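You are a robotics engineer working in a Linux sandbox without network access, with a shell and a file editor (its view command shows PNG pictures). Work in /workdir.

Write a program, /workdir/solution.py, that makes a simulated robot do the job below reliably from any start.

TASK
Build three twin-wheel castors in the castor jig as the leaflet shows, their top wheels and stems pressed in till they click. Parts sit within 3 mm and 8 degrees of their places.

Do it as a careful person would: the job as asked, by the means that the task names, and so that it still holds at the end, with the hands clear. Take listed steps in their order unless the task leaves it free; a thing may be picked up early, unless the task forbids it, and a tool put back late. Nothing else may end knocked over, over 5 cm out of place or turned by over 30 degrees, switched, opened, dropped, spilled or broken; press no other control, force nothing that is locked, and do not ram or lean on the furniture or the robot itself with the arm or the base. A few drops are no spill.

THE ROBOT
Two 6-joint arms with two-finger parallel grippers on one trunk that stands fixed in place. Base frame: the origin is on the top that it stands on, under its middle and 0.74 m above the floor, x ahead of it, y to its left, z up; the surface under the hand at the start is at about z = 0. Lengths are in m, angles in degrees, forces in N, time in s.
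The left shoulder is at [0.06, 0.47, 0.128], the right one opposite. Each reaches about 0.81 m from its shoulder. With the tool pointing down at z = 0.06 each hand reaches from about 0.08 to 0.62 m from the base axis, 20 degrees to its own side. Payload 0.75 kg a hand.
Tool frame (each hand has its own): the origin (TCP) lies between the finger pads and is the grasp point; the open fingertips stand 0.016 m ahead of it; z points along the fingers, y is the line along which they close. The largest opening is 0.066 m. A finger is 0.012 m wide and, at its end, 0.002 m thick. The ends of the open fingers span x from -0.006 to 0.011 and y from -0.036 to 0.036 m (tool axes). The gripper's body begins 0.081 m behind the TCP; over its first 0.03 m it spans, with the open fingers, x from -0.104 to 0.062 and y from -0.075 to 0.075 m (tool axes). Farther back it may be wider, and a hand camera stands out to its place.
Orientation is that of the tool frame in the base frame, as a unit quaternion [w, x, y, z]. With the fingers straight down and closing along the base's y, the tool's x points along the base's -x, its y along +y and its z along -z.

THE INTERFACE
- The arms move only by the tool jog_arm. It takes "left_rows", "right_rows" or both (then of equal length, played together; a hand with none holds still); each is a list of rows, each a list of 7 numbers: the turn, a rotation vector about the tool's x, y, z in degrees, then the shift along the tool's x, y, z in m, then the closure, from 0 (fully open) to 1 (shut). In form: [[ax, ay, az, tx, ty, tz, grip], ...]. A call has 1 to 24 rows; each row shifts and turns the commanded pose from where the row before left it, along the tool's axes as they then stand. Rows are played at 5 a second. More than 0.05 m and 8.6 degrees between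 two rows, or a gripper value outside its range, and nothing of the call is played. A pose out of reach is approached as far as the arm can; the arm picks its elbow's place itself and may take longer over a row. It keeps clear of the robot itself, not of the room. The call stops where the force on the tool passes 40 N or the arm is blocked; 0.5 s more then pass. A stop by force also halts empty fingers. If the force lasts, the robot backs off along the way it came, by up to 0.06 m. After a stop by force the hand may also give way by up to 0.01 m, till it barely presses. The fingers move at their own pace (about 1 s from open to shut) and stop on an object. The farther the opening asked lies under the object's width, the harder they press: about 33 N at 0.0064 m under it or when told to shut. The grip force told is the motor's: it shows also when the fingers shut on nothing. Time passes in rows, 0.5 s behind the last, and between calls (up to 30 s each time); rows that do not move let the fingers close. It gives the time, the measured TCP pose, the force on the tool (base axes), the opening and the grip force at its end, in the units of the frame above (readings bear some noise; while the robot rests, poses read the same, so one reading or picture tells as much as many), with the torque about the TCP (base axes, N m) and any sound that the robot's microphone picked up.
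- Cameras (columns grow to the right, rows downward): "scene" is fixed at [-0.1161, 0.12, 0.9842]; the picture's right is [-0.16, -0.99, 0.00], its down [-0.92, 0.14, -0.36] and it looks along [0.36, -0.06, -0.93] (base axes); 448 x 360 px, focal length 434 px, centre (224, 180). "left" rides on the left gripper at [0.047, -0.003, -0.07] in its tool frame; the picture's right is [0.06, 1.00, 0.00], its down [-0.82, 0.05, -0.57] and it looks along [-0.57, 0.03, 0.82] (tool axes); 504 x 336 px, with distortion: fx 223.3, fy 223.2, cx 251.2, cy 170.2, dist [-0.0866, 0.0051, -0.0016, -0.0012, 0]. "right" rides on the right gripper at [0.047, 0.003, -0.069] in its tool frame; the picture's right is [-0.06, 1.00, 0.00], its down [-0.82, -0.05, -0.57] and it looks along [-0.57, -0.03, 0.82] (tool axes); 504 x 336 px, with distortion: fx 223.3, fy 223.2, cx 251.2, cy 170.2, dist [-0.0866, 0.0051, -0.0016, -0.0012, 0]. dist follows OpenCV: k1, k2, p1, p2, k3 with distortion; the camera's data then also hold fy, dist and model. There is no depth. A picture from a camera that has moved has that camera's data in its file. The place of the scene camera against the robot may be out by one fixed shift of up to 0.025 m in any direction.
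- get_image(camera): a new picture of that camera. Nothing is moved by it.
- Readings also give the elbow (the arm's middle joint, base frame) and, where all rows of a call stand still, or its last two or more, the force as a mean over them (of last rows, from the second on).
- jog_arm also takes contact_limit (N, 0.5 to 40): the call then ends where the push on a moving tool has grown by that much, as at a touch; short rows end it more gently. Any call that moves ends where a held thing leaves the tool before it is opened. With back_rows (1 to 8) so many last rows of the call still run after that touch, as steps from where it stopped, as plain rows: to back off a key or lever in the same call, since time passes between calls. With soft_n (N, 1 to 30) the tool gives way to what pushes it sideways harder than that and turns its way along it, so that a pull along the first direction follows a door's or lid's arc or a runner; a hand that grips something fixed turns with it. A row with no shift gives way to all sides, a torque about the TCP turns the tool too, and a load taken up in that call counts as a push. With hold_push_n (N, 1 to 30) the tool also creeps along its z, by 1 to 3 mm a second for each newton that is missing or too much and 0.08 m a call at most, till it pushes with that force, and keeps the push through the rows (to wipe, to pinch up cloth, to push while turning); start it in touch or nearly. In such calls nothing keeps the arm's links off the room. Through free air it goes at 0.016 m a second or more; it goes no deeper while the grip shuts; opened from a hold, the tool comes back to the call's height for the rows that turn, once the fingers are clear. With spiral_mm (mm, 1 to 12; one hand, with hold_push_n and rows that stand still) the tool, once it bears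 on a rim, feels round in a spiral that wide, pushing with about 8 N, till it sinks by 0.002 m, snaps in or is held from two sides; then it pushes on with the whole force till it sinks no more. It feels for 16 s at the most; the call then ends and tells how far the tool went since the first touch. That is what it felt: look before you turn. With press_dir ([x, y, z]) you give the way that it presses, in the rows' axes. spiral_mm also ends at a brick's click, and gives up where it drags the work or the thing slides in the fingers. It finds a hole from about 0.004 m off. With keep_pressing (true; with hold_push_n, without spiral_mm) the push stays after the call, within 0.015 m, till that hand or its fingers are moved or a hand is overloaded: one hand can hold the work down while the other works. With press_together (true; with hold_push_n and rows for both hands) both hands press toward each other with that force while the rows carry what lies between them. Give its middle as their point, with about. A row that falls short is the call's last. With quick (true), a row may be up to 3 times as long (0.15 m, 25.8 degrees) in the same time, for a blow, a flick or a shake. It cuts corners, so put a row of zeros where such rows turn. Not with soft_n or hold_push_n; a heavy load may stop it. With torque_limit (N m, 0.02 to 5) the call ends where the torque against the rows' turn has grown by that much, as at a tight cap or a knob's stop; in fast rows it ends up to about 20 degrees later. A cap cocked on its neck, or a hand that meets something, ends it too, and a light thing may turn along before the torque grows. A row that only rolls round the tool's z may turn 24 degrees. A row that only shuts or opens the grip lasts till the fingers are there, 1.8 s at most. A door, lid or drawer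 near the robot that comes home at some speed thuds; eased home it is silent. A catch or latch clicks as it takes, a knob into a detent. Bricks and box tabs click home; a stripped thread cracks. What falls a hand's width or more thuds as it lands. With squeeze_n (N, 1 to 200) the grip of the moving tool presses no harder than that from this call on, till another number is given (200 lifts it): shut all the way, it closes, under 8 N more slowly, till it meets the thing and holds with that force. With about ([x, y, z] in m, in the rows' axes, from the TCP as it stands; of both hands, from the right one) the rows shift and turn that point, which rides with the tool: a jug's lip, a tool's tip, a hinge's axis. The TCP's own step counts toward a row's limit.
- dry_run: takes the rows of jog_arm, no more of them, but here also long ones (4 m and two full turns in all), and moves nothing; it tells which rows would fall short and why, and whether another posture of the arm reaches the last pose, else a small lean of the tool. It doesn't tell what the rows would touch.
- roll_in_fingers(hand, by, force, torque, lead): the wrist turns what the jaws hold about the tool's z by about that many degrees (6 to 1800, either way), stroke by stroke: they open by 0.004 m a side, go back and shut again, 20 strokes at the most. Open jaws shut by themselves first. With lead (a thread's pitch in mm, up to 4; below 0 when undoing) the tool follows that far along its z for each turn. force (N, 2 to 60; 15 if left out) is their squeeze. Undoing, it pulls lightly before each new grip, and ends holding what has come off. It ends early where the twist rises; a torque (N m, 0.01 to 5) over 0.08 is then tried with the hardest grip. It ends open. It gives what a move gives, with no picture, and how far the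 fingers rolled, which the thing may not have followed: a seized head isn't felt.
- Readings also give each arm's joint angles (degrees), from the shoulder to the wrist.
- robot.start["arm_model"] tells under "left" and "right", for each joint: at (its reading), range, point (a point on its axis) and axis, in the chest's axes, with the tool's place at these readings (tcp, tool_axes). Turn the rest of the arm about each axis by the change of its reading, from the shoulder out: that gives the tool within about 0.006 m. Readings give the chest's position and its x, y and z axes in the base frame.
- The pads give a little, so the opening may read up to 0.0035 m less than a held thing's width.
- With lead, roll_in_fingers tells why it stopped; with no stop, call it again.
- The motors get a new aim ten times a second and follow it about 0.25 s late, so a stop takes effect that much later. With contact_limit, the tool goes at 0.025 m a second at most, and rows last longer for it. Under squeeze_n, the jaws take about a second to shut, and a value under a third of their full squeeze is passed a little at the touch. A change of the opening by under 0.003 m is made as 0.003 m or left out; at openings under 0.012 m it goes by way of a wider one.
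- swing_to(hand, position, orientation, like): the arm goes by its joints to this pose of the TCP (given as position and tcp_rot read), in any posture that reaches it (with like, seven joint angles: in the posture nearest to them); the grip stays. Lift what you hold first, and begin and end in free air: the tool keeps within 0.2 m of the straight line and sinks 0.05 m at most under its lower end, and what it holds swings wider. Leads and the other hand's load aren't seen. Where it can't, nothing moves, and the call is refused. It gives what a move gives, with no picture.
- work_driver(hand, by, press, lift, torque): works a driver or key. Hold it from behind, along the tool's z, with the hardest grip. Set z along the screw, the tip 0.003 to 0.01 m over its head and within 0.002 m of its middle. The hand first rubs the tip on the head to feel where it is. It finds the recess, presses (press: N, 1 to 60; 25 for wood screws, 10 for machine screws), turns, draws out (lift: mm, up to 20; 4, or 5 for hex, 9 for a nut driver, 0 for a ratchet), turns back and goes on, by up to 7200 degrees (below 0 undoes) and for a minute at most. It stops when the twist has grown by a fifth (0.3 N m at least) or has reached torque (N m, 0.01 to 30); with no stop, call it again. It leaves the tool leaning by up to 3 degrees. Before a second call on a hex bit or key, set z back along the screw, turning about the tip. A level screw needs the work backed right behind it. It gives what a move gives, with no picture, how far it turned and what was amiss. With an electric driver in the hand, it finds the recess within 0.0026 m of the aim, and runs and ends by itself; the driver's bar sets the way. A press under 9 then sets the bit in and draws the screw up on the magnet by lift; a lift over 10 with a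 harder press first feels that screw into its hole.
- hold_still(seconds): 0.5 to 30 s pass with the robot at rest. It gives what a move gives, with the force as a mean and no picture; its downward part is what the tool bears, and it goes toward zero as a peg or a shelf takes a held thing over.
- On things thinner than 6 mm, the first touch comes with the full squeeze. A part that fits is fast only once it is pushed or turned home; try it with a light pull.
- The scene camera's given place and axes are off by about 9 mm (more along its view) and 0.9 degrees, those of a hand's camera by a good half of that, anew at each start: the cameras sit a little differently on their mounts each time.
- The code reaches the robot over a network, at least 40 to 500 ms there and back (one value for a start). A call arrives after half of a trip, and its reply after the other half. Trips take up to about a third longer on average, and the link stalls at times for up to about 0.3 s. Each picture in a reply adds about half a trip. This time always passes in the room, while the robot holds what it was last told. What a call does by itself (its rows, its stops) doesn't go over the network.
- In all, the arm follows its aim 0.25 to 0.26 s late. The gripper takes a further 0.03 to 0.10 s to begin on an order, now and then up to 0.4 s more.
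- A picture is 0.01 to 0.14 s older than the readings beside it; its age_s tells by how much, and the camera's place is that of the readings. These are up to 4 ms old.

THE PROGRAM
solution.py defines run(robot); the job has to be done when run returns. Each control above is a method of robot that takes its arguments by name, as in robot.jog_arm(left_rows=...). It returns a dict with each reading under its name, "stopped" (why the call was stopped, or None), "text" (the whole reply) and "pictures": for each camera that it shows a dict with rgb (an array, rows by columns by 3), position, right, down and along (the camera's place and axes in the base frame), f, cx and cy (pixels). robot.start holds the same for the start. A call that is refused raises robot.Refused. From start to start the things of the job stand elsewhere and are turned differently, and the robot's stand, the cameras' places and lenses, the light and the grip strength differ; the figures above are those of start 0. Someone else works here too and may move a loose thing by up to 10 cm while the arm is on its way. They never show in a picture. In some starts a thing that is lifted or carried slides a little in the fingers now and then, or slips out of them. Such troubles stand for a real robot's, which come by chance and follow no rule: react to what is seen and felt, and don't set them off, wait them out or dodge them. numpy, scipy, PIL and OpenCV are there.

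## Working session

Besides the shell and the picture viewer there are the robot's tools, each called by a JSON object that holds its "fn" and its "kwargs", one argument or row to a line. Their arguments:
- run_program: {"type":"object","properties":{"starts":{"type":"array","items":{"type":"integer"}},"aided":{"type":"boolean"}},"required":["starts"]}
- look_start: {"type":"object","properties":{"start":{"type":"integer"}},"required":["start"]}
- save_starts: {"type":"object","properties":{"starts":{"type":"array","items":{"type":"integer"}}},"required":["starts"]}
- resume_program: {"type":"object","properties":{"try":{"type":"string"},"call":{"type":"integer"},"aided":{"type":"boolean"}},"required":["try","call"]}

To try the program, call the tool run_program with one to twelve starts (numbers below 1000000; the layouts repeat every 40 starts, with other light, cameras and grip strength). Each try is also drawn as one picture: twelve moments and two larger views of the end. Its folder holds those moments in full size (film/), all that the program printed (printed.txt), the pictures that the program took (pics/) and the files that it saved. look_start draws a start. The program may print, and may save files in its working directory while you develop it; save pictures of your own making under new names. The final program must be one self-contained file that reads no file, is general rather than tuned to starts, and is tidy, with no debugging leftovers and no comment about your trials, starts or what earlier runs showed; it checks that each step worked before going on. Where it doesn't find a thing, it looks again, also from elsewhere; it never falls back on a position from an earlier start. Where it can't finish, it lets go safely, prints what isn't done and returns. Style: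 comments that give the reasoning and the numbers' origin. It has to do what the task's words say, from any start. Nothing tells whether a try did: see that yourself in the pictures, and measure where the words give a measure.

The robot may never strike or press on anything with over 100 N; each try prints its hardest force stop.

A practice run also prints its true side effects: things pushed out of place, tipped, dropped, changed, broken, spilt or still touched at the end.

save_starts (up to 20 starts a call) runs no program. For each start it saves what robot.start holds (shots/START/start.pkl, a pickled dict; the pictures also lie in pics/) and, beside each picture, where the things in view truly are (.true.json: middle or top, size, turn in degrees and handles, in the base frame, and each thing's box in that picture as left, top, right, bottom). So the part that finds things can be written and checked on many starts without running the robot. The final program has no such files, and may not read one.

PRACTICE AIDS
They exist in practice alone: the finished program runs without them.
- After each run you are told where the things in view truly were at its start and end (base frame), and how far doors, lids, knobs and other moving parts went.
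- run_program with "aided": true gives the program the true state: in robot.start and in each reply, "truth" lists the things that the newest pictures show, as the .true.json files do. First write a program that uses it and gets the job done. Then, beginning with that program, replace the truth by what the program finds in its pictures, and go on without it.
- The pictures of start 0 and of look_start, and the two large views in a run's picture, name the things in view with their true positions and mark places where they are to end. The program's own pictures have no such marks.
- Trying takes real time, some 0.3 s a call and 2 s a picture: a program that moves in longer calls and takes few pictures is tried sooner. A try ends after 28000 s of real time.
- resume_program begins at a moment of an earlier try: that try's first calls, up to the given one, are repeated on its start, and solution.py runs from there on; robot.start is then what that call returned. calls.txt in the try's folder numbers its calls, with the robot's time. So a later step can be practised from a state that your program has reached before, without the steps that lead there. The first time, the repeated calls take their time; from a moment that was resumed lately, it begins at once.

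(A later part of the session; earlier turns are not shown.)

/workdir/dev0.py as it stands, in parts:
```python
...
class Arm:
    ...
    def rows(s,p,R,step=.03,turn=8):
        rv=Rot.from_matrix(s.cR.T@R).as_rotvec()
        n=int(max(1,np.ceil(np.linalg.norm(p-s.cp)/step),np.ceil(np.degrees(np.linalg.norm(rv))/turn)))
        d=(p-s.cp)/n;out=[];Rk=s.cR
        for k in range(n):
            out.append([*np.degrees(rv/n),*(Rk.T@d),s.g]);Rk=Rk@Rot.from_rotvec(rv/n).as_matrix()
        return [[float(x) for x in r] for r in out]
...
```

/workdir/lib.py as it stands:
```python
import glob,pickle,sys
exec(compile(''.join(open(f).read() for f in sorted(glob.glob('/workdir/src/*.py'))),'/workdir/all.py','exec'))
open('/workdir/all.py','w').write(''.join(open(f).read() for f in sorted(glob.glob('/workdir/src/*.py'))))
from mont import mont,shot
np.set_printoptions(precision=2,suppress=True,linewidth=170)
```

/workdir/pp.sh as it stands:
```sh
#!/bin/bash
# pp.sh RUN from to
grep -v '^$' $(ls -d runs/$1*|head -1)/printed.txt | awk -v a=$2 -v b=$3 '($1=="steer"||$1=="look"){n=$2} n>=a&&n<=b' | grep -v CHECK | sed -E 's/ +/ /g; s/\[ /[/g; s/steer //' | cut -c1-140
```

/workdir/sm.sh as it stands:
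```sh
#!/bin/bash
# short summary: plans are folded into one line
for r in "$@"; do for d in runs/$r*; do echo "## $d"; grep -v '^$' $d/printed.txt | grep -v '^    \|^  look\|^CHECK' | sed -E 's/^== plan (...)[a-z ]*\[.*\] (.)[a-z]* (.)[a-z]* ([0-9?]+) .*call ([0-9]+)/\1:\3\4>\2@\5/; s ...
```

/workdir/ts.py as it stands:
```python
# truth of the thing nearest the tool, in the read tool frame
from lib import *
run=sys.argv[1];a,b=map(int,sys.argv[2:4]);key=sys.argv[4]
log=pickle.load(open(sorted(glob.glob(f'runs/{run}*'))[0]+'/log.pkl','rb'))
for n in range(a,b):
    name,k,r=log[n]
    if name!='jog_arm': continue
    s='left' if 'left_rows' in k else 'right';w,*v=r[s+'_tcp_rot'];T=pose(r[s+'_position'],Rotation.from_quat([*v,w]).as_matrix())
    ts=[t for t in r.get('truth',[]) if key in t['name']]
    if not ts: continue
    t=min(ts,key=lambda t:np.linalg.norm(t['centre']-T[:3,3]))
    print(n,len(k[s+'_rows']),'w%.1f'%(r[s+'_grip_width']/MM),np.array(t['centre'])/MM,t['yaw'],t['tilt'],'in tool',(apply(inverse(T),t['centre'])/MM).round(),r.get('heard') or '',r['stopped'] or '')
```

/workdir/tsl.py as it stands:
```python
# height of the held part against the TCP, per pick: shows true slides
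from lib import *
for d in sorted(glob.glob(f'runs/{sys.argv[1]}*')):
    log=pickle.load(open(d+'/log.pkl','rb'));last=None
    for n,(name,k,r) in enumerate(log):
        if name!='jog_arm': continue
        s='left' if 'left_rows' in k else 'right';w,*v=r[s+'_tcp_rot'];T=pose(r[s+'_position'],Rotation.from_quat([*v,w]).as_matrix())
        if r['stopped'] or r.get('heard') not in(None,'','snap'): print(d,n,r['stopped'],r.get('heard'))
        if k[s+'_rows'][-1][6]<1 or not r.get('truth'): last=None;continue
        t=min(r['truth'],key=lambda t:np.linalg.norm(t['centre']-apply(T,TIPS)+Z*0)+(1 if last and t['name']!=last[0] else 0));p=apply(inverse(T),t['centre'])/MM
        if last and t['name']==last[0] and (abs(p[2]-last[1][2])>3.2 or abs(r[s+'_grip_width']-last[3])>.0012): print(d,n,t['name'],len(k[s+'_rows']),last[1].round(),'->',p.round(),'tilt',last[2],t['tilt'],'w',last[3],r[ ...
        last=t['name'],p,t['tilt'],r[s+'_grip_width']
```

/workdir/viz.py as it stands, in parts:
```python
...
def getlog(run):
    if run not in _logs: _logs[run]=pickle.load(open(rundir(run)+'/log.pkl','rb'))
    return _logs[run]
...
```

{"fn": "run_program", "kwargs": {
  "starts": [3,7,11,12,13,14,15,16,18,19,20,21],
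  "aided": true
}}

```text
start 3: the program ran to its end; ended at 800 s after 519 calls; force stops 0; side effects: none; picture: runs/024_start3/film.png
truly, at the start (base frame, m): axle wheel middle [0.551, 0.332, 0.021], turned -170.0 degrees; brass bush middle [0.219, 0.043, 0.008], turned 106.0 degrees; castor yoke middle [0.382, 0.185, 0.008], turned -113.0 degrees; axle wheel middle [0.449, -0.011, 0.021], turned -174.0 degrees; brass bush middle [0.302, 0.367, 0.008], turned 160.0 degrees; castor yoke middle [0.334, 0.308, 0.008], turned -91.0 degrees; axle wheel middle [0.516, 0.199, 0.021], turned -27.0 degrees; castor yoke middle [0.422, 0.353, 0.008], turned -119.0 degrees; snap wheel middle [0.131, -0.266, 0.008], turned -106.0 degrees; castor stem middle [0.237, -0.215, 0.021], turned -90.0 degrees; snap wheel middle [0.149, 0.013, 0.008], turned -68.0 degrees; castor stem middle [0.237, -0.261, 0.021], turned -90.0 degrees; snap wheel middle [0.334, -0.416, 0.008], turned 118.0 degrees; castor stem middle [0.237, -0.306, 0.021], turned -90.0 degrees; leaflet middle [0.606, -0.077, 0.133], turned -92.0 degrees
truly, at the end (base frame, m): axle wheel middle [0.305, 0.0, 0.033], turned 145.0 degrees; castor yoke middle [0.292, 0.084, 0.035], turned -90.0 degrees; axle wheel middle [0.306, -0.085, 0.033], turned -172.0 degrees; castor yoke middle [0.293, -0.085, 0.035], turned -90.0 degrees; castor yoke middle [0.293, 0.0, 0.035], turned -90.0 degrees; snap wheel middle [0.305, 0.0, 0.052], turned -107.0 degrees; castor stem middle [0.264, 0.102, 0.034], turned -90.0 degrees; snap wheel middle [0.305, 0.084, 0.052], turned -56.0 degrees; castor stem middle [0.265, -0.067, 0.034], turned -90.0 degrees; snap wheel middle [0.306, -0.085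, 0.052], turned 163.0 degrees; castor stem middle [0.265, 0.018, 0.034], turned -90.0 degrees

start 7: the program ran to its end; ended at 900 s after 521 calls; force stops 2, the hardest at 64 N; side effects: none; picture: runs/024_start7/film.png
truly, at the start (base frame, m): axle wheel middle [0.095, -0.076, 0.021], turned 1.0 degrees; brass bush middle [0.372, -0.127, 0.008], turned 137.0 degrees; castor yoke middle [0.288, 0.143, 0.008], turned -73.0 degrees; axle wheel middle [0.457, 0.332, 0.021], turned -78.0 degrees; brass bush middle [0.167, 0.132, 0.008], turned 170.0 degrees; castor yoke middle [0.366, 0.243, 0.008], turned -71.0 degrees; axle wheel middle [0.22, 0.333, 0.021], turned -179.0 degrees; brass bush middle [0.19, -0.008, 0.008], turned 155.0 degrees; castor yoke middle [0.447, 0.249, 0.008], turned -95.0 degrees; snap wheel middle [0.357, -0.424, 0.008], turned 71.0 degrees; castor stem middle [0.187, -0.264, 0.021], turned -90.0 degrees; snap wheel middle [0.246, -0.499, 0.008], turned 154.0 degrees; castor stem middle [0.187, -0.311, 0.021], turned -90.0 degrees; snap wheel middle [0.104, -0.236, 0.008], turned 81.0 degrees; castor stem middle [0.187, -0.356, 0.021], turned -90.0 degrees; leaflet middle [0.534, -0.053, 0.133], turned -94.0 degrees
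truly, at the end (base frame, m): axle wheel middle [0.255, -0.136, 0.033], turned 0.0 degrees; castor yoke middle [0.243, 0.034, 0.035], turned -88.0 degrees; axle wheel middle [0.255, -0.05, 0.033], turned -135.0 degrees; castor yoke middle [0.243, -0.051, 0.035], turned -90.0 degrees; axle wheel middle [0.256, 0.035, 0.033], turned 165.0 degrees; castor yoke middle [0.242, -0.136, 0.035], turned -90.0 degrees; snap wheel middle [0.255, -0.136, 0.052], turned 114.0 degrees; castor stem middle [0.215, 0.051, 0.034], turned -88.0 degrees; snap wheel middle [0.255, -0.05, 0.052], turned -145.0 degrees; castor stem middle [0.214, -0.118, 0.034], turned -91.0 degrees; snap wheel middle [0.256, 0.035, 0.052], turned 46.0 degrees; castor stem middle [0.19, -0.354, 0.021], turned -89.0 degrees

start 11: the program ran to its end; ended at 751 s after 501 calls; force stops 0; side effects: none; picture: runs/024_start11/film.png
truly, at the start (base frame, m): axle wheel middle [0.195, 0.11, 0.021], turned -113.0 degrees; brass bush middle [0.402, 0.259, 0.008], turned -163.0 degrees; castor yoke middle [0.425, 0.314, 0.008], turned -99.0 degrees; axle wheel middle [0.428, 0.03, 0.021], turned -12.0 degrees; brass bush middle [0.377, 0.393, 0.008], turned -28.0 degrees; castor yoke middle [0.469, 0.408, 0.008], turned -66.0 degrees; axle wheel middle [0.033, 0.331, 0.021], turned -4.0 degrees; brass bush middle [0.385, 0.183, 0.008], turned -169.0 degrees; castor yoke middle [0.348, 0.488, 0.008], turned -57.0 degrees; snap wheel middle [0.13, -0.209, 0.008], turned 104.0 degrees; castor stem middle [0.237, -0.114, 0.021], turned -90.0 degrees; snap wheel middle [0.375, -0.074, 0.008], turned -111.0 degrees; castor stem middle [0.237, -0.161, 0.021], turned -90.0 degrees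; snap wheel middle [0.36, -0.152, 0.008], turned -77.0 degrees; castor stem middle [0.237, -0.206, 0.021], turned -90.0 degrees; leaflet middle [0.594, 0.048, 0.133], turned -86.0 degrees
truly, at the end (base frame, m): axle wheel middle [0.306, 0.185, 0.033], turned -99.0 degrees; castor yoke middle [0.292, 0.1, 0.035], turned -90.0 degrees; axle wheel middle [0.305, 0.014, 0.033], turned 14.0 degrees; castor yoke middle [0.293, 0.184, 0.035], turned -90.0 degrees; axle wheel middle [0.305, 0.1, 0.033], turned 39.0 degrees; castor yoke middle [0.292, 0.014, 0.035], turned -91.0 degrees; snap wheel middle [0.305, 0.014, 0.052], turned 88.0 degrees; castor stem middle [0.265, 0.202, 0.034], turned -90.0 degrees; snap wheel middle [0.306, 0.185, 0.052], turned -66.0 degrees; castor stem middle [0.264, 0.032, 0.034], turned -90.0 degrees; snap wheel middle [0.305, 0.1, 0.052], turned -64.0 degrees; castor stem middle [0.264, 0.118, 0.034], turned -89.0 degrees

start 12: the program ran to its end; ended at 699 s after 497 calls; force stops 0; side effects: none; picture: runs/024_start12/film.png
truly, at the start (base frame, m): axle wheel middle [0.078, 0.128, 0.021], turned 56.0 degrees; brass bush middle [0.108, 0.03, 0.008], turned 8.0 degrees; castor yoke middle [0.229, 0.183, 0.008], turned -79.0 degrees; axle wheel middle [0.394, 0.046, 0.021], turned -9.0 degrees; brass bush middle [0.408, -0.053, 0.008], turned -102.0 degrees; castor yoke middle [0.243, 0.297, 0.008], turned -85.0 degrees; axle wheel middle [0.412, 0.287, 0.021], turned -42.0 degrees; brass bush middle [0.365, 0.121, 0.008], turned 27.0 degrees; castor yoke middle [0.316, 0.279, 0.008], turned -98.0 degrees; snap wheel middle [0.175, -0.174, 0.008], turned 145.0 degrees; castor stem middle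 [0.187, -0.264, 0.021], turned -90.0 degrees; snap wheel middle [0.142, -0.031, 0.008], turned -68.0 degrees; castor stem middle [0.187, -0.311, 0.021], turned -90.0 degrees; snap wheel middle [0.309, -0.355, 0.008], turned -26.0 degrees; castor stem middle [0.187, -0.356, 0.021], turned -90.0 degrees; leaflet middle [0.555, -0.142, 0.133], turned -91.0 degrees
truly, at the end (base frame, m): axle wheel middle [0.256, -0.135, 0.033], turned 0.0 degrees; castor yoke middle [0.241, -0.051, 0.035], turned -90.0 degrees; axle wheel middle [0.256, 0.035, 0.033], turned -6.0 degrees; castor yoke middle [0.243, -0.136, 0.035], turned -90.0 degrees; axle wheel middle [0.254, -0.05, 0.033], turned -85.0 degrees; castor yoke middle [0.243, 0.034, 0.035], turned -90.0 degrees; snap wheel middle [0.254, -0.05, 0.052], turned -169.0 degrees; castor stem middle [0.215, 0.053, 0.034], turned -90.0 degrees; snap wheel middle [0.256, 0.035, 0.052], turned -83.0 degrees; castor stem middle [0.215, -0.117, 0.034], turned -91.0 degrees; snap wheel middle [0.256, -0.135, 0.052], turned 5.0 degrees; castor stem middle [0.213, -0.032, 0.034], turned -89.0 degrees

start 13: the program ran to its end; ended at 768 s after 507 calls; force stops 0; side effects: none; picture: runs/024_start13/film.png
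truly, at the start (base frame, m): axle wheel middle [0.183, 0.109, 0.021], turned -101.0 degrees; brass bush middle [0.443, 0.279, 0.008], turned 22.0 degrees; castor yoke middle [0.294, 0.254, 0.008], turned -92.0 degrees; axle wheel middle [0.202, 0.225, 0.021], turned -21.0 degrees; castor yoke middle [0.418, 0.185, 0.008], turned -99.0 degrees; axle wheel middle [0.279, 0.372, 0.021], turned -105.0 degrees; brass bush middle [0.331, 0.172, 0.008], turned 43.0 degrees; castor yoke middle [0.453, 0.384, 0.008], turned -57.0 degrees; snap wheel middle [0.322, -0.198, 0.008], turned -50.0 degrees; castor stem middle [0.237, -0.215, 0.021], turned -90.0 degrees; snap wheel middle [0.413, 0.026, 0.008], turned 131.0 degrees; castor stem middle [0.237, -0.261, 0.021], turned -90.0 degrees; snap wheel middle [0.34, -0.28, 0.008], turned 92.0 degrees; castor stem middle [0.237, -0.306, 0.021], turned -90.0 degrees; leaflet middle [0.581, -0.034, 0.133], turned -92.0 degrees
truly, at the end (base frame, m): axle wheel middle [0.306, -0.085, 0.033], turned -118.0 degrees; castor yoke middle [0.292, 0.0, 0.035], turned -91.0 degrees; axle wheel middle [0.306, 0.085, 0.033], turned -22.0 degrees; castor yoke middle [0.293, -0.086, 0.035], turned -90.0 degrees; axle wheel middle [0.305, 0.0, 0.033], turned -141.0 degrees; castor yoke middle [0.293, 0.084, 0.035], turned -90.0 degrees; snap wheel middle [0.305, 0.0, 0.052], turned -39.0 degrees; castor stem middle [0.264, 0.019, 0.034], turned -91.0 degrees; snap wheel middle [0.306, 0.085, 0.052], turned 144.0 degrees; castor stem middle [0.265, 0.103, 0.034], turned -90.0 degrees; snap wheel middle [0.306, -0.085, 0.052], turned 117.0 degrees; castor stem middle [0.265, -0.068, 0.034], turned -90.0 degrees

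start 14: the program ran to its end; ended at 966 s after 605 calls; force stops 0; side effects: none; picture: runs/024_start14/film.png
truly, at the start (base frame, m): axle wheel middle [0.066, 0.082, 0.021], turned -115.0 degrees; brass bush middle [0.481, 0.336, 0.008], turned 143.0 degrees; castor yoke middle [0.331, 0.268, 0.008], turned -100.0 degrees; axle wheel middle [0.083, 0.243, 0.021], turned 20.0 degrees; brass bush middle [0.309, 0.096, 0.008], turned 141.0 degrees; castor yoke middle [0.318, 0.366, 0.008], turned -102.0 degrees; axle wheel middle [0.234, 0.549, 0.021], turned -31.0 degrees; brass bush middle [0.249, 0.48, 0.008], turned -20.0 degrees; castor yoke middle [0.352, 0.451, 0.008], turned -84.0 degrees; snap wheel middle [0.405, -0.304, 0.008], turned 87.0 degrees; castor stem middle [0.187, -0.114, 0.021], turned -90.0 degrees; snap wheel middle [0.331, 0.034, 0.008], turned 100.0 degrees; castor stem middle [0.187, -0.161, 0.021], turned -90.0 degrees; snap wheel middle [0.301, -0.112, 0.008], turned 108.0 degrees; castor stem middle [0.187, -0.206, 0.021], turned -90.0 degrees; leaflet middle [0.522, 0.056, 0.133], turned -90.0 degrees
truly, at the end (base frame, m): castor yoke middle [0.242, 0.016, 0.035], turned -91.0 degrees; axle wheel middle [0.255, 0.1, 0.033], turned 46.0 degrees; castor yoke middle [0.244, 0.106, 0.035], turned -119.0 degrees; axle wheel middle [0.256, 0.185, 0.033], turned -108.0 degrees; castor yoke middle [0.243, 0.185, 0.035], turned -89.0 degrees; snap wheel middle [0.255, 0.015, 0.052], turned 131.0 degrees; castor stem middle [0.215, 0.202, 0.034], turned -89.0 degrees; snap wheel middle [0.256, 0.185, 0.052], turned 68.0 degrees; castor stem middle [0.214, 0.034, 0.034], turned -90.0 degrees; snap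 wheel middle [0.255, 0.1, 0.052], turned 121.0 degrees; castor stem middle [0.202, 0.126, 0.017], turned -167.0 degrees

start 15: the program ran to its end; ended at 850 s after 580 calls; force stops 0; side effects: none; picture: runs/024_start15/film.png
truly, at the start (base frame, m): axle wheel middle [0.154, 0.182, 0.021], turned -174.0 degrees; brass bush middle [0.296, -0.155, 0.008], turned -92.0 degrees; castor yoke middle [0.259, 0.189, 0.008], turned -125.0 degrees; axle wheel middle [0.389, 0.068, 0.021], turned -89.0 degrees; brass bush middle [0.204, 0.061, 0.008], turned 14.0 degrees; castor yoke middle [0.272, 0.341, 0.008], turned -89.0 degrees; axle wheel middle [0.142, 0.36, 0.021], turned -86.0 degrees; brass bush middle [0.429, 0.22, 0.008], turned -162.0 degrees; castor yoke middle [0.355, 0.342, 0.008], turned -108.0 degrees; snap wheel middle [0.416, -0.071, 0.008], turned 115.0 degrees; castor stem middle [0.237, -0.215, 0.021], turned -90.0 degrees; snap wheel middle [0.495, -0.265, 0.008], turned 8.0 degrees; castor stem middle [0.237, -0.261, 0.021], turned -90.0 degrees; snap wheel middle [0.045, -0.252, 0.008], turned 94.0 degrees; castor stem middle [0.237, -0.306, 0.021], turned -90.0 degrees; leaflet middle [0.6, 0.034, 0.133], turned -90.0 degrees
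truly, at the end (base frame, m): castor yoke middle [0.293, -0.086, 0.035], turned -90.0 degrees; axle wheel middle [0.305, 0.0, 0.033], turned -102.0 degrees; castor yoke middle [0.293, 0.084, 0.035], turned -90.0 degrees; axle wheel middle [0.306, -0.085, 0.033], turned 126.0 degrees; castor yoke middle [0.293, 0.0, 0.035], turned -91.0 degrees; snap wheel middle [0.305, 0.0, 0.052], turned 102.0 degrees; castor stem middle [0.265, 0.102, 0.034], turned -89.0 degrees; snap wheel middle [0.306, 0.085, 0.052], turned 41.0 degrees; castor stem middle [0.265, -0.067, 0.034], turned -90.0 degrees; snap wheel middle [0.306, -0.085, 0.052], turned 69.0 degrees; castor stem middle [0.265, 0.018, 0.034], turned -91.0 degrees

start 16: the program ran to its end; ended at 791 s after 506 calls; force stops 0; side effects: none; picture: runs/024_start16/film.png
truly, at the start (base frame, m): axle wheel middle [0.237, 0.18, 0.021], turned -20.0 degrees; brass bush middle [0.39, 0.166, 0.008], turned 49.0 degrees; castor yoke middle [0.379, 0.096, 0.008], turned -117.0 degrees; axle wheel middle [0.222, 0.484, 0.021], turned 94.0 degrees; castor yoke middle [0.345, 0.225, 0.008], turned -81.0 degrees; axle wheel middle [0.123, 0.217, 0.021], turned -18.0 degrees; brass bush middle [0.202, 0.252, 0.008], turned -10.0 degrees; castor yoke middle [0.395, 0.404, 0.008], turned -52.0 degrees; snap wheel middle [0.212, -0.396, 0.008], turned 49.0 degrees; castor stem middle [0.237, -0.215, 0.021], turned -90.0 degrees; snap wheel middle [0.298, -0.364, 0.008], turned -148.0 degrees; castor stem middle [0.237, -0.261, 0.021], turned -90.0 degrees; snap wheel middle [0.405, -0.119, 0.008], turned -115.0 degrees; castor stem middle [0.237, -0.306, 0.021], turned -90.0 degrees; leaflet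 middle [0.567, -0.112, 0.133], turned -91.0 degrees
truly, at the end (base frame, m): axle wheel middle [0.305, -0.085, 0.033], turned -36.0 degrees; castor yoke middle [0.294, 0.0, 0.035], turned -90.0 degrees; axle wheel middle [0.306, 0.0, 0.033], turned 36.0 degrees; castor yoke middle [0.293, 0.085, 0.035], turned -91.0 degrees; axle wheel middle [0.306, 0.085, 0.033], turned -6.0 degrees; castor yoke middle [0.293, -0.086, 0.035], turned -90.0 degrees; snap wheel middle [0.305, -0.085, 0.052], turned 79.0 degrees; castor stem middle [0.266, 0.018, 0.034], turned -91.0 degrees; snap wheel middle [0.306, 0.0, 0.052], turned -118.0 degrees; castor stem middle [0.266, 0.103, 0.034], turned -90.0 degrees; snap wheel middle [0.306, 0.085, 0.052], turned 168.0 degrees; castor stem middle [0.265, -0.068, 0.034], turned -89.0 degrees

start 18: the program ran to its end; ended at 1204 s after 1007 calls; force stops 0; side effects: cj bush0 is still touched; picture: runs/024_start18/film.png
truly, at the start (base frame, m): axle wheel middle [0.285, 0.068, 0.021], turned 89.0 degrees; brass bush middle [0.352, -0.142, 0.008], turned 142.0 degrees; castor yoke middle [0.384, 0.036, 0.008], turned -76.0 degrees; axle wheel middle [0.172, 0.304, 0.021], turned 158.0 degrees; brass bush middle [0.219, -0.003, 0.008], turned -83.0 degrees; castor yoke middle [0.288, 0.213, 0.008], turned -94.0 degrees; axle wheel middle [0.141, -0.179, 0.021], turned 145.0 degrees; brass bush middle [0.192, 0.147, 0.008], turned 168.0 degrees; castor yoke middle [0.397, 0.229, 0.008], turned -70.0 degrees; snap wheel middle [0.136, -0.275, 0.008], turned 31.0 degrees; castor stem middle [0.237, -0.315, 0.021], turned -90.0 degrees; snap wheel middle [0.369, -0.385, 0.008], turned -173.0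 degrees; castor stem middle [0.237, -0.361, 0.021], turned -90.0 degrees; snap wheel middle [0.274, -0.518, 0.008], turned 73.0 degrees; castor stem middle [0.237, -0.406, 0.021], turned -90.0 degrees; leaflet middle [0.574, -0.023, 0.133], turned -87.0 degrees
truly, at the end (base frame, m): axle wheel middle [0.305, -0.185, 0.033], turned 62.0 degrees; brass bush middle [0.232, -0.496, 0.309], turned 53.0 degrees; castor yoke middle [0.384, 0.036, 0.008], turned -76.0 degrees; axle wheel middle [0.305, -0.016, 0.033], turned 142.0 degrees; brass bush middle [0.305, -0.185, 0.035], turned -112.0 degrees; castor yoke middle [0.288, 0.213, 0.008], turned -94.0 degrees; axle wheel middle [0.304, -0.1, 0.033], turned 159.0 degrees; brass bush middle [0.306, -0.016, 0.035], turned 172.0 degrees; castor yoke middle [0.397, 0.229, 0.008], turned -70.0 degrees; snap wheel middle [0.136, -0.275, 0.008], turned 31.0 degrees; castor stem middle [0.237, -0.315, 0.021], turned -90.0 degrees; snap wheel middle [0.369, -0.385, 0.008], turned -173.0 degrees; castor stem middle [0.237, -0.361, 0.021], turned -90.0 degrees; snap wheel middle [0.274, -0.518, 0.008], turned 73.0 degrees; castor stem middle [0.237, -0.406, 0.021], turned -90.0 degrees

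start 19: the program ran to its end; ended at 369 s after 185 calls; force stops 0; side effects: cj bush2 is still touched; picture: runs/024_start19/film.png
truly, at the start (base frame, m): axle wheel middle [0.222, 0.071, 0.021], turned 165.0 degrees; brass bush middle [0.288, 0.401, 0.008], turned -116.0 degrees; castor yoke middle [0.36, 0.172, 0.008], turned -83.0 degrees; axle wheel middle [0.212, 0.458, 0.021], turned 88.0 degrees; brass bush middle [0.197, 0.168, 0.008], turned 131.0 degrees; castor yoke middle [0.278, 0.299, 0.008], turned -96.0 degrees; axle wheel middle [0.274, 0.173, 0.021], turned -118.0 degrees; brass bush middle [0.565, 0.331, 0.008], turned -102.0 degrees; castor yoke middle [0.456, 0.344, 0.008], turned -77.0 degrees; snap wheel middle [0.189, -0.375, 0.008], turned -69.0 degrees; castor stem middle [0.237, -0.215, 0.021], turned -90.0 degrees; snap wheel middle [0.372, 0.03, 0.008], turned 17.0 degrees; castor stem middle [0.237, -0.261, 0.021], turned -90.0 degrees; snap wheel middle [0.391, -0.239, 0.008], turned -180.0 degrees; castor stem middle [0.237, -0.306, 0.021], turned -90.0 degrees; leaflet middle [0.579, -0.07, 0.133], turned -94.0 degrees
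truly, at the end (base frame, m): axle wheel middle [0.305, 0.084, 0.033], turned -179.0 degrees; castor yoke middle [0.36, 0.172, 0.008], turned -83.0 degrees; axle wheel middle [0.305, -0.086, 0.033], turned -140.0 degrees; axle wheel middle [0.305, 0.0, 0.033], turned -118.0 degrees; brass bush middle [0.302, -0.079, 0.073], turned -161.0 degrees; castor yoke middle [0.456, 0.344, 0.008], turned -77.0 degrees; snap wheel middle [0.189, -0.375, 0.008], turned -69.0 degrees; castor stem middle [0.237, -0.215, 0.021], turned -90.0 degrees; snap wheel middle [0.372, 0.03, 0.008], turned 17.0 degrees; castor stem middle [0.237, -0.261, 0.021], turned -90.0 degrees; snap wheel middle [0.391, -0.239, 0.008], turned -180.0 degrees; castor stem middle [0.237, -0.306, 0.021], turned -90.0 degrees; leaflet middle [0.579, -0.07, 0.133], turned -94.0 degrees

start 20: the program ran to its end; ended at 775 s after 401 calls; force stops 0; side effects: none; picture: runs/024_start20/film.png
truly, at the start (base frame, m): axle wheel middle [0.154, 0.096, 0.021], turned 180.0 degrees; brass bush middle [0.37, -0.015, 0.008], turned 119.0 degrees; castor yoke middle [0.37, 0.194, 0.008], turned -76.0 degrees; axle wheel middle [0.186, 0.429, 0.021], turned -119.0 degrees; brass bush middle [0.38, 0.117, 0.008], turned -97.0 degrees; castor yoke middle [0.336, 0.332, 0.008], turned -99.0 degrees; axle wheel middle [0.519, 0.278, 0.021], turned -71.0 degrees; brass bush middle [0.213, 0.273, 0.008], turned 14.0 degrees; castor yoke middle [0.398, 0.458, 0.008], turned -63.0 degrees; snap wheel middle [0.484, -0.324, 0.008], turned -110.0 degrees; castor stem middle [0.237, -0.165, 0.021], turned -90.0 degrees; snap wheel middle [0.217, -0.032, 0.008], turned 3.0 degrees; castor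 stem middle [0.237, -0.211, 0.021], turned -90.0 degrees; snap wheel middle [0.26, -0.403, 0.008], turned 151.0 degrees; castor stem middle [0.237, -0.256, 0.021], turned -90.0 degrees; leaflet middle [0.554, 0.005, 0.133], turned -85.0 degrees
truly, at the end (base frame, m): axle wheel middle [0.305, -0.035, 0.033], turned 178.0 degrees; brass bush middle [0.305, -0.035, 0.035], turned 157.0 degrees; castor yoke middle [0.37, 0.194, 0.008], turned -76.0 degrees; axle wheel middle [0.305, 0.134, 0.033], turned -146.0 degrees; brass bush middle [0.305, 0.134, 0.035], turned -67.0 degrees; castor yoke middle [0.336, 0.332, 0.008], turned -99.0 degrees; axle wheel middle [0.305, 0.05, 0.033], turned 136.0 degrees; brass bush middle [0.194, 0.232, 0.007], turned -45.0 degrees; castor yoke middle [0.398, 0.458, 0.008], turned -63.0 degrees; snap wheel middle [0.484, -0.324, 0.008], turned -110.0 degrees; castor stem middle [0.237, -0.165, 0.021], turned -90.0 degrees; snap wheel middle [0.217, -0.032, 0.008], turned 3.0 degrees; castor stem middle [0.237, -0.211, 0.021], turned -90.0 degrees; snap wheel middle [0.26, -0.403, 0.008], turned 151.0 degrees; castor stem middle [0.237, -0.256, 0.021], turned -90.0 degrees

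start 21: the program ran to its end; ended at 674 s after 467 calls; force stops 0; side effects: none; picture: runs/024_start21/film.png
truly, at the start (base frame, m): axle wheel middle [0.183, -0.105, 0.021], turned 97.0 degrees; brass bush middle [0.358, -0.035, 0.008], turned -58.0 degrees; castor yoke middle [0.263, 0.083, 0.008], turned -116.0 degrees; axle wheel middle [0.191, 0.34, 0.021], turned 30.0 degrees; brass bush middle [0.493, 0.35, 0.008], turned 170.0 degrees; castor yoke middle [0.358, 0.072, 0.008], turned -69.0 degrees; axle wheel middle [0.533, 0.247, 0.021], turned -157.0 degrees; brass bush middle [0.099, -0.011, 0.008], turned -63.0 degrees; castor yoke middle [0.343, 0.272, 0.008], turned -69.0 degrees; snap wheel middle [0.36, -0.299, 0.008], turned -153.0 degrees; castor stem middle [0.237, -0.315, 0.021], turned -90.0 degrees; snap wheel middle [0.38, -0.186, 0.008], turned 161.0 degrees; castor stem middle [0.237, -0.361, 0.021], turned -90.0 degrees; snap wheel middle [0.345, -0.393, 0.008], turned 156.0 degrees; castor stem middle [0.237, -0.406, 0.021], turned -90.0 degrees; leaflet middle [0.586, -0.082, 0.133], turned -92.0 degrees
truly, at the end (base frame, m): axle wheel middle [0.305, -0.185, 0.033], turned 66.0 degrees; brass bush middle [0.306, -0.186, 0.035], turned -13.0 degrees; castor yoke middle [0.293, -0.186, 0.035], turned -90.0 degrees; axle wheel middle [0.305, -0.015, 0.033], turned 15.0 degrees; castor yoke middle [0.293, -0.101, 0.035], turned -90.0 degrees; axle wheel middle [0.305, -0.1, 0.033], turned 141.0 degrees; brass bush middle [0.306, -0.101, 0.035], turned -14.0 degrees; castor yoke middle [0.293, -0.015, 0.035], turned -90.0 degrees; snap wheel middle [0.305, -0.015, 0.052], turned -124.0 degrees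; castor stem middle [0.265, 0.003, 0.034], turned -90.0 degrees; snap wheel middle [0.305, -0.185, 0.052], turned -169.0 degrees; castor stem middle [0.265, -0.168, 0.034], turned -90.0 degrees; snap wheel middle [0.305, -0.1, 0.052], turned -160.0 degrees; castor stem middle [0.265, -0.083, 0.034], turned -89.0 degrees
```

```bash
cd /workdir && ./sm.sh 024 | sed -E 's/[a-z]{3}:[lr][0-9]+>[lmr]@[0-9]+ ✓/✓/g' && python tsl.py 024 | cut -c1-170
```

```text
## runs/024_start11
✓ axl:l1>r@62 axle wheel is not where it was. ✓ ✓ ✓ ✓ ✓ ✓ ✓ yok:l7>r@225 yoke is not where it was. yok:l0>r@228 miss16 ✓ ✓ ✓ ✓ ✓ ste:l0>l@392 miss13 ✓ ✓ 
## runs/024_start12
✓ ✓ axl:r1>r@64 miss6 miss3 ✓ ✓ ✓ ✓ ✓ ✓ yok:l14>r@228 ✓ ✓ top:l0>l@290 miss7 ✓ ✓ ✓ ✓ ✓ 
## runs/024_start13
✓ ✓ ✓ ✓ ✓ ✓ yok:l0>l@175 yoke is not where it was. ✓ ✓ yok:l16>r@226 miss16 miss16 ✓ ✓ ✓ ✓ ✓ ✓ ✓ 
## runs/024_start14
✓ axl:r0>r@46 fingers have not closed well on the axle wheel. axl:r0>r@57 axle wheel is not where it was. ✓ ✓ ✓ ✓ ✓ ✓ ✓ ✓ ✓ ✓ top:r1>m@304 miss11 miss10 ✓ ste:l0>l@355 stem is not where it was. ste:l0>l@361 stem is not where it was. ste:l0>l@367 stem is not where it was. ste:l0>l@373 miss12 ✓ ✓ ste:r0>m@489 fingers have not closed well on the stem. fingers have not closed well on the stem. fingers have not closed well on the stem. fingers have not closed well on the stem. fingers have not closed well on the stem. fingers have not closed well on the stem. fingers have not closed well on the stem. fingers have not closed well on the stem. fingers have not closed well on the stem. GIVING UP the fingers have not closed well on the stem Not done: the stem of the middle castor. 
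## runs/024_start15
✓ ✓ ✓ bus:l0>m@96 miss28 miss20 miss27 miss22 miss23 miss23 miss23 bush has not gone in. miss22 ✓ ✓ ✓ ✓ ✓ ✓ ✓ ✓ ✓ ste:r0>r@434 miss12 ✓ ✓ ✓ 
## runs/024_start16
axl:r0>r@43 axle wheel is not where it was. ✓ ✓ ✓ ✓ ✓ ✓ ✓ ✓ yok:l15>r@236 yoke is not where it was. ✓ ✓ ✓ top:r1>l@309 ✓ ✓ ✓ ✓ 
## runs/024_start18
axl:r0>m@24 miss4 miss5 miss5 miss5 miss3 ✓ axl:l0>l@98 miss3 miss3 miss3 miss3 miss3 miss3 miss3 axle wheel has not gone in. miss3 ✓ ✓ ✓ ✓ bus:r5>m@305 miss24 miss24 miss25 miss25 miss26 miss24 miss24 bush has not gone in. miss24 miss24 miss25 miss24 miss24 miss24 miss24 bush has not gone in. miss24 miss24 miss25 miss24 miss24 miss24 miss25 bush has not gone in. miss24 miss25 miss24 miss24 miss23 miss21 miss16 bush has not gone in. miss25 miss25 miss29 miss28 miss27 miss27 miss27 bush has not gone in. miss27 miss27 miss28 miss27 miss28 miss27 miss27 bush has not gone in. miss27 miss27 miss27 miss26 miss27 miss27 miss27 bush has not gone in. miss27 miss27 miss26 miss27 miss27 miss27 miss27 bush has not gone in. miss27 miss27 miss27 miss26 miss27 miss27 miss27 bush has not gone in. GIVING UP the bush has not gone in Not done: the bush of the middle castor. Not done: the yoke of the left castor. Not done: the yoke of the middle castor. Not done: the yoke of the right castor. Not done: the top wheel of the left castor. Not done: the top wheel of the middle castor. Not done: the top wheel of the right castor. Not done: the stem of the left castor. Not done: the stem of the middle castor. Not done: the stem of the right castor. 
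## runs/024_start19
✓ ✓ axl:r5>r@84 axle wheel is not where it was. ✓ ✓ ✓ bus:l1>r@168   r = _umath_linalg.det(a, signature=signature) Traceback (most recent call last):   File "solution.py", line 1696, in run   File "solution.py", line 1754, in main   File "solution.py", line 1763, in go   File "solution.py", line 1484, in build   File "solution.py", line 1759, in add   File "solution.py", line 1549, in add_part   File "solution.py", line 1604, in fit   File "solution.py", line 1436, in enter   File "solution.py", line 1748, in slide   File "solution.py", line 1424, in slide   File "solution.py", line 1417, in step_to   File "solution.py", line 1730, in steer   File "solution.py", line 1117, in steer   File "solution.py", line 1032, in play   File "solution.py", line 51, in change_between   File "solution.py", line 23, in turn_vector numpy.linalg.LinAlgError: SVD did not converge   
## runs/024_start20
✓ axl:l5>l@59 miss9 ✓ ✓ bus:l0>l@114 bush has slipped from the fingers. bus:l0>m@131 bush is not where it was. bus:l0>m@139 bush is not where it was. ✓ ✓ bus:l0>m@313 bush is not where it was. bus:l0>m@327 bush is not where it was. bus:l0>m@331 bush is not where it was. bus:l0>m@339 bush is not where it was. bus:l0>m@343 bush is not where it was. bus:l0>m@357 bush is not where it was. bus:l0>m@371 bush is not where it was. bus:l0>m@385 bush is not where it was. bus:l0>m@399 bush is not where it was. GIVING UP the bush is not where it was Not done: the bush of the middle castor. Not done: the yoke of the left castor. Not done: the yoke of the middle castor. Not done: the yoke of the right castor. Not done: the top wheel of the left castor. Not done: the top wheel of the middle castor. Not done: the top wheel of the right castor. Not done: the stem of the left castor. Not done: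 the stem of the middle castor. Not done: the stem of the right castor. 
## runs/024_start21
✓ ✓ ✓ ✓ ✓ ✓ ✓ ✓ ✓ ✓ ✓ ✓ ✓ ✓ ✓ 
## runs/024_start3
✓ ✓ ✓ ✓ ✓ ✓ ✓ ✓ yok:l0>r@234 yok:r0>r@250 miss10 ✓ ✓ ✓ ✓ ✓ ✓ ✓ 
## runs/024_start7
axl:r0>r@19 axle wheel is not where it was. ✓ ✓ ✓ ✓ ✓ ✓ yok:l14>l@181 miss16 ✓ ✓ yok:l21>r@236 ✓ ✓ ✓ ✓ ✓ ✓ ste:r0>m@480 fingers have not closed well on the stem. ste:r0>m@495 stem has to be taken another way. ste:r0>m@499 stem has to be taken another way. ste:r0>m@502 stem has to be taken another way. ste:r0>m@505 stem has to be taken another way. ste:r0>m@508 stem has to be taken another way. ste:r0>m@511 stem has to be taken another way. ste:r0>m@514 stem has to be taken another way. ste:r0>m@517 stem has to be taken another way. GIVING UP the stem has to be taken another way Not done: the stem of the middle castor. 
runs/024_start11 239 castor yoke 20 [15. -1. 11.] -> [10.  3. 15.] tilt 90 92 w 0.0542 0.054
runs/024_start13 437 stopped in row 2 (right hand): the arm was blocked; the commanded pose is now the measured one snap
runs/024_start14 190 castor yoke 14 [15.  3. 11.] -> [10.  4. 15.] tilt 90 94 w 0.0541 0.0541
runs/024_start18 108 axle wheel 17 [ 8.  0. 15.] -> [ 9.  2. 11.] tilt 0 0 w 0.0067 0.0067
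runs/024_start20 124 stopped in row 5 (left hand): the held thing left the tool; the commanded pose is now the measured one None
runs/024_start20 124 brass bush 11 [ 3. -2.  9.] -> [ 64. -34.  91.] tilt 0 90 w 0.0126 0.0
runs/024_start21 84 axle wheel 18 [ 6.  6. 19.] -> [14.  8. 15.] tilt 0 0 w 0.0067 0.0067
runs/024_start3 258 castor yoke 7 [12. -8. 11.] -> [10. -8. 26.] tilt 90 111 w 0.0542 0.0549
runs/024_start7 487 stopped in row 12 (right hand): the force on the tool passed its limit at 64 N (the readings are from after the stop); the commanded pose is now the m
runs/024_start7 489 stopped in row 2 (right hand): the force on the tool passed its limit at 48 N (the readings are from after the stop); the commanded pose is now the me
```

```bash
cd /workdir && ./pp.sh 024_start7 478 500; cat > tc.py <<'E'
# calls of a run: readings
from viz import *
log=getlog(sys.argv[1])
for n in range(int(sys.argv[2]),int(sys.argv[3])+1):
    name,k,r=log[n]
    if name!='jog_arm': print(n,name);continue
    s='left' if 'left_rows' in k else 'right';rows=np.array(k[s+'_rows'])
    print(n,s[0],len(rows),'t',r['time_s'],np.array(r[s+'_position'])*1000,r[s+'_wrist_force'],r[s+'_grip_width'],np.round(r[s+'_joint angles']),'max row %.0f mm %.1f deg'%(np.linalg.norm(rows[:,3:6],axis=1).max()*1000,np.linalg.norm(rows[:,:3],axis=1).max()),(r['stopped'] or '')[:60])
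E
python tc.py 024_start7 478 494
```

```text
 look 479 left ji le yo* to* 
DONE stem real 622 cpu 67 sim 790
== plan stem [197.85 -344.59] middle right 0 0.1s call 480
 look 482 right st 
 485 [-0.2 0.5 0.2 -0.4 0.5 0. ] 134 push 0 [0.0, -3.9, 2.1] z 12.8 x 191.3 
 look 486 right st 
 487 [6.4 -11.6 1.1 -6. -5.9 99.9] 012345 push 0 [-2.6, -5.1, 0.7] z 13.7 x 202.1 
 488 [-2.4 -22.5 0.5 -6.9 1.1 49.3] 12345 push 0 [-13.7, -28.1, 19.8] z 13.1 x 193.4 
 489 [-1.8 -23.5 0.7 -6.6 2. 48.5] 02345 push 0 [5.2, 0.4, 2.8] z 13.4 x 194.0 
 490 [-2.1 -24. 0.2 -5.6 2.4 44. ] 01345 push 0 [-3.0, -3.3, 4.4] z 12.8 x 193.7 
 491 [-2.2 -23.9 0.2 -5.4 2.5 43.5] 01345 push 0 [-1.8, -2.4, 1.9] z 12.9 x 193.6 
 492 [-1.6 -23.9 0.9 -5.1 2.2 42.9] 01345 push 0 [0.8, 1.6, -1.3] z 13.5 x 194.2 
Setback: the fingers have not closed well on the stem.
== plan stem [193.47 -345.66] middle right 0 0.1s call 495
 look 498 right st 
Setback: the stem has to be taken another way.
== plan stem [196.38 -342.96] middle right 0 0.1s call 499
478 l 8 t 789.9 [206.4  53.6  89. ] [0.7, -0.9, -1.0] 0.0225 [69. 20.  0. 90.  4. 70. 70.] max row 16 mm 1.0 deg 
479 get_image
480 l 20 t 795.3 [267.2 485.6 305.9] [0.2, 1.6, 1.0] 0.0225 [ -8. -27.   0. 101.   4. 106.  -7.] max row 36 mm 1.4 deg 
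481 r 14 t 799.0 [ 196.3 -352.    69.7] [0.7, 3.9, -2.5] 0.0273 [ 47. -24.   0. 146.  -6.  60.  51.] max row 33 mm 0.6 deg 
482 get_image
483 r 6 t 801.4 [ 193.1 -353.8   48.6] [0.3, -2.2, -1.6] 0.0273 [ 47. -22.   0. 149.  -6.  55.  49.] max row 12 mm 1.9 deg 
484 r 6 t 803.3 [ 192.3 -353.5   32.9] [3.4, 0.2, -1.2] 0.0273 [ 47. -19.   0. 151.  -7.  50.  49.] max row 9 mm 0.6 deg 
485 r 2 t 804.3 [ 191.6 -352.6   29. ] [0.0, -3.9, 2.1] 0.0273 [ 48. -18.   0. 151.  -7.  50.  50.] max row 5 mm 0.9 deg 
486 get_image
487 r 23 t 808.0 [ 198.1 -368.1   30.2] [-2.6, -5.1, 0.7] 0.0286 [ 42. -24.   0. 155.  -7.  46. 124.] max row 1 mm 8.1 deg stopped in row 12 (right hand): the force on the tool passed
488 r 13 t 810.1 [ 188.5 -378.    29.3] [-13.7, -28.1, 19.8] 0.0265 [ 41. -22.   0. 154.  -6.  51. 174.] max row 1 mm 8.4 deg 
489 r 2 t 811.1 [ 189.3 -379.2   29.5] [5.2, 0.4, 2.8] 0.0281 [ 40. -21.   0. 153.  -5.  52. 173.] max row 6 mm 3.7 deg stopped in row 2 (right hand): the force on the tool passed 
490 r 8 t 812.1 [ 188.8 -380.2   28.8] [-3.0, -3.3, 4.4] 0.028 [ 39. -21.   0. 153.  -4.  52. 175.] max row 3 mm 7.2 deg 
491 r 2 t 813.2 [ 188.7 -380.2   28.8] [-1.8, -2.4, 1.9] 0.0279 [ 38. -21.   0. 153.  -4.  52. 175.] max row 1 mm 0.5 deg 
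492 r 2 t 814.3 [ 189.2 -380.3   29.4] [0.8, 1.6, -1.3] 0.0279 [ 38. -22.   0. 154.  -3.  51. 175.] max row 0 mm 0.4 deg 
493 r 3 t 816.0 [ 189.4 -377.5   29.3] [-0.1, 0.0, -2.1] 0.0 [ 38. -22.   0. 154.  -2.  51. 175.] max row 0 mm 0.0 deg 
494 r 3 t 817.7 [ 191.3 -379.6   29.7] [3.7, -1.7, -1.5] 0.0272 [ 37. -22.   0. 154.  -3.  51. 175.] max row 0 mm 0.0 deg 
```

```bash
cd /workdir && python -c "
from viz import *
m=getlog('024_start7')[0][2]['arm_model']['right'];print([j['range'] for j in m['joints']] if 'joints' in m else m.keys())"; ./pp.sh 024_start18 304 330;  python ts.py 024_start18 312 326 bush; ./pp.sh 024_start18 30 48
```

```text
dict_keys(['at', 'range', 'point', 'axis', 'slides', 'tcp', 'tool_axes'])
 look 304 left ji le ax* ax* ax* yo bu* bu 
DONE bush real 345 cpu 40 sim 424
== plan bush [363.87 -138.2 ] middle right 5 0.5s call 305
 look 307 right ji le ax* ax* ax* yo bu* bu* bu 
 309 [0.3 0.1 0.6 -0.3 0.5 2.4] 1345 push 0 [-2.2, -0.7, 3.1] z 5.4 x 364.5 
 look 310 right ji le ax* bu 
 look 312 right ji le ax* bu* held [0.2 0. -0.5 0. -1. 0. ] 12.8
 look 315 right ji le ax* yo bu* held [0. -0.1 -0.3 -0.1 -0.4 -0.1] 12.8
 316 [0.6 -0.5 0.8 0. 0.5 -0.1] 134 push 0 [-7.6, -10.9, 0.8] z 57.9 x 316.8 
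 317 [1.1 0.7 2.7 0.5 0.2 -0.2] 234 push 0 [5.6, 7.6, 10.8] z 55.0 x 317.3 
 318 [1.6 0.9 4.5 0.7 0.1 -0.1] 234 push 0 [5.7, 7.7, 12.3] z 54.0 x 317.9 
 319 [0.1 -1.8 3.3 -0.2 0.5 -0. ] 0134 push 0 [1.4, 1.5, 9.1] z 51.8 x 316.4 
 320 [-0.2 -1.8 5.2 -0.1 0.4 0.2] 134 push 0 [-0.7, -4.2, 11.5] z 51.5 x 316.1 
 321 [0.2 -1.7 5.3 -0.2 0.2 0.1] 012345 push 2 [2.3, 2.0, 15.4] z 51.3 x 316.5 
 322 [0.3 -1.6 5.2 -0.2 0. 0. ] 012345 push 3 [3.8, 2.3, 17.9] z 51.1 x 316.6 
 323 [0.3 -1.4 5.4 0. -0.1 0.1] 012345 push 5 [-0.7, -1.9, 16.2] z 50.9 x 316.7 
miss24
 look 326 right ji le yo bu* held [0.8 0.2 -4.5 0.3 -1.7 0.1] 12.2
 327 [-0.4 -0.6 0.4 0.3 -0.4 -0.1] 1234 push 0 [-8.2, -13.3, -1.0] z 57.5 x 315.7 
 328 [1. 2.3 2.8 0.6 -0.7 0. ] 134 push 0 [-4.6, -6.5, 2.4] z 54.8 x 317.3 
 329 [1.2 1.8 5.2 0.3 -0.6 0.1] 134 push 0 [-5.6, -8.9, 2.7] z 54.4 x 317.5 
 330 [0.9 1.6 4.5 0.5 -0.3 0. ] 012345 push 2 [1.0, 2.6, 11.4] z 53.4 x 317.2 
313 7 w12.8 [ 353. -144.   34.] 142.0 0 in tool [ 3.  2. 15.]  
314 15 w12.8 [308. -98.  75.] -159.0 1 in tool [ 0.  1. 13.]  
316 2 w12.8 [307. -97.  65.] -159.0 1 in tool [ 0.  0. 14.]  
317 2 w12.2 [307. -96.  64.] -145.0 16 in tool [ 1.  1. 12.]  
318 2 w12.2 [307. -96.  63.] -145.0 20 in tool [ 1.  1. 12.]  
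319 2 w12.2 [306. -99.  61.] -145.0 21 in tool [ 2.  1. 12.]  
320 2 w12.2 [306. -99.  61.] -144.0 21 in tool [ 2.  0. 12.]  
321 2 w12.2 [306. -98.  60.] -145.0 22 in tool [ 1.  1. 12.]  
322 2 w12.2 [306. -98.  60.] -145.0 23 in tool [ 1.  1. 12.]  
323 2 w12.2 [306. -98.  60.] -145.0 23 in tool [ 1.  1. 12.]  
324 2 w12.2 [306. -98.  61.] -145.0 23 in tool [ 1.  1. 11.]  
325 5 w12.2 [305. -97.  66.] -145.0 23 in tool [ 1.  1. 12.]  
 look 31 right ji ax* bu held [0.4 -0.1 -0.6 0.1 -0.7 -0. ] 6.4
 look 34 right ji le ax* yo bu bu held [0.1 0. -0.1 0. 0.1 -0. ] 6.4
 35 [0.5 1.8 1.2 0.3 -0.1 -0.1] 134 push 0 [-2.2, -1.9, 3.2] z 22.5 x 314.2 
 36 [0.2 -0.4 -0.8 -0.4 0.1 0.1] 134 push 0 [-1.1, -0.2, 1.8] z 20.5 x 313.8 
 37 [0.1 -0.5 2.9 -0.6 0.2 0.1] 134 push 0 [-6.7, -9.5, 6.2] z 17.9 x 313.8 
 38 [0.7 0.3 4.3 0.1 -0.2 -0. ] 234 push 0 [1.2, 2.2, 15.9] z 16.8 x 314.3 
 39 [0.5 0.3 5.4 0.1 -0.2 -0. ] 134 push 0 [0.6, 0.0, 13.9] z 16.7 x 314.1 
 40 [0.4 0.3 5.4 0.1 -0. -0. ] 012345 push 2 [-1.7, -1.8, 14.2] z 16.5 x 314.1 
 41 [0.4 0.2 5.2 0.3 -0.2 -0.1] 012345 push 3 [1.2, 1.7, 17.0] z 16.3 x 314.1 
 42 [0.4 0.2 5.2 0.3 -0.2 -0. ] 012345 push 4 [-2.7, -4.4, 15.0] z 16.0 x 314.1 
miss4
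 look 45 right ji le ax* yo bu bu held [-0.8 0.1 -0.5 0.2 -1.9 -0. ] 6.7
 46 [-0.4 -0.6 -0.2 -0.1 0. -0. ] 1234 push 0 [-5.8, -8.7, -0.4] z 21.1 x 313.2 
 47 [0.2 0.5 1.7 -0.3 0.2 -0. ] 134 push 0 [-6.9, -10.4, 0.6] z 17.3 x 313.9 
 48 [0.6 0.9 5.2 0.4 -0.3 0.1] 234 push 0 [4.0, 5.1, 11.2] z 17.1 x 314.2 
```

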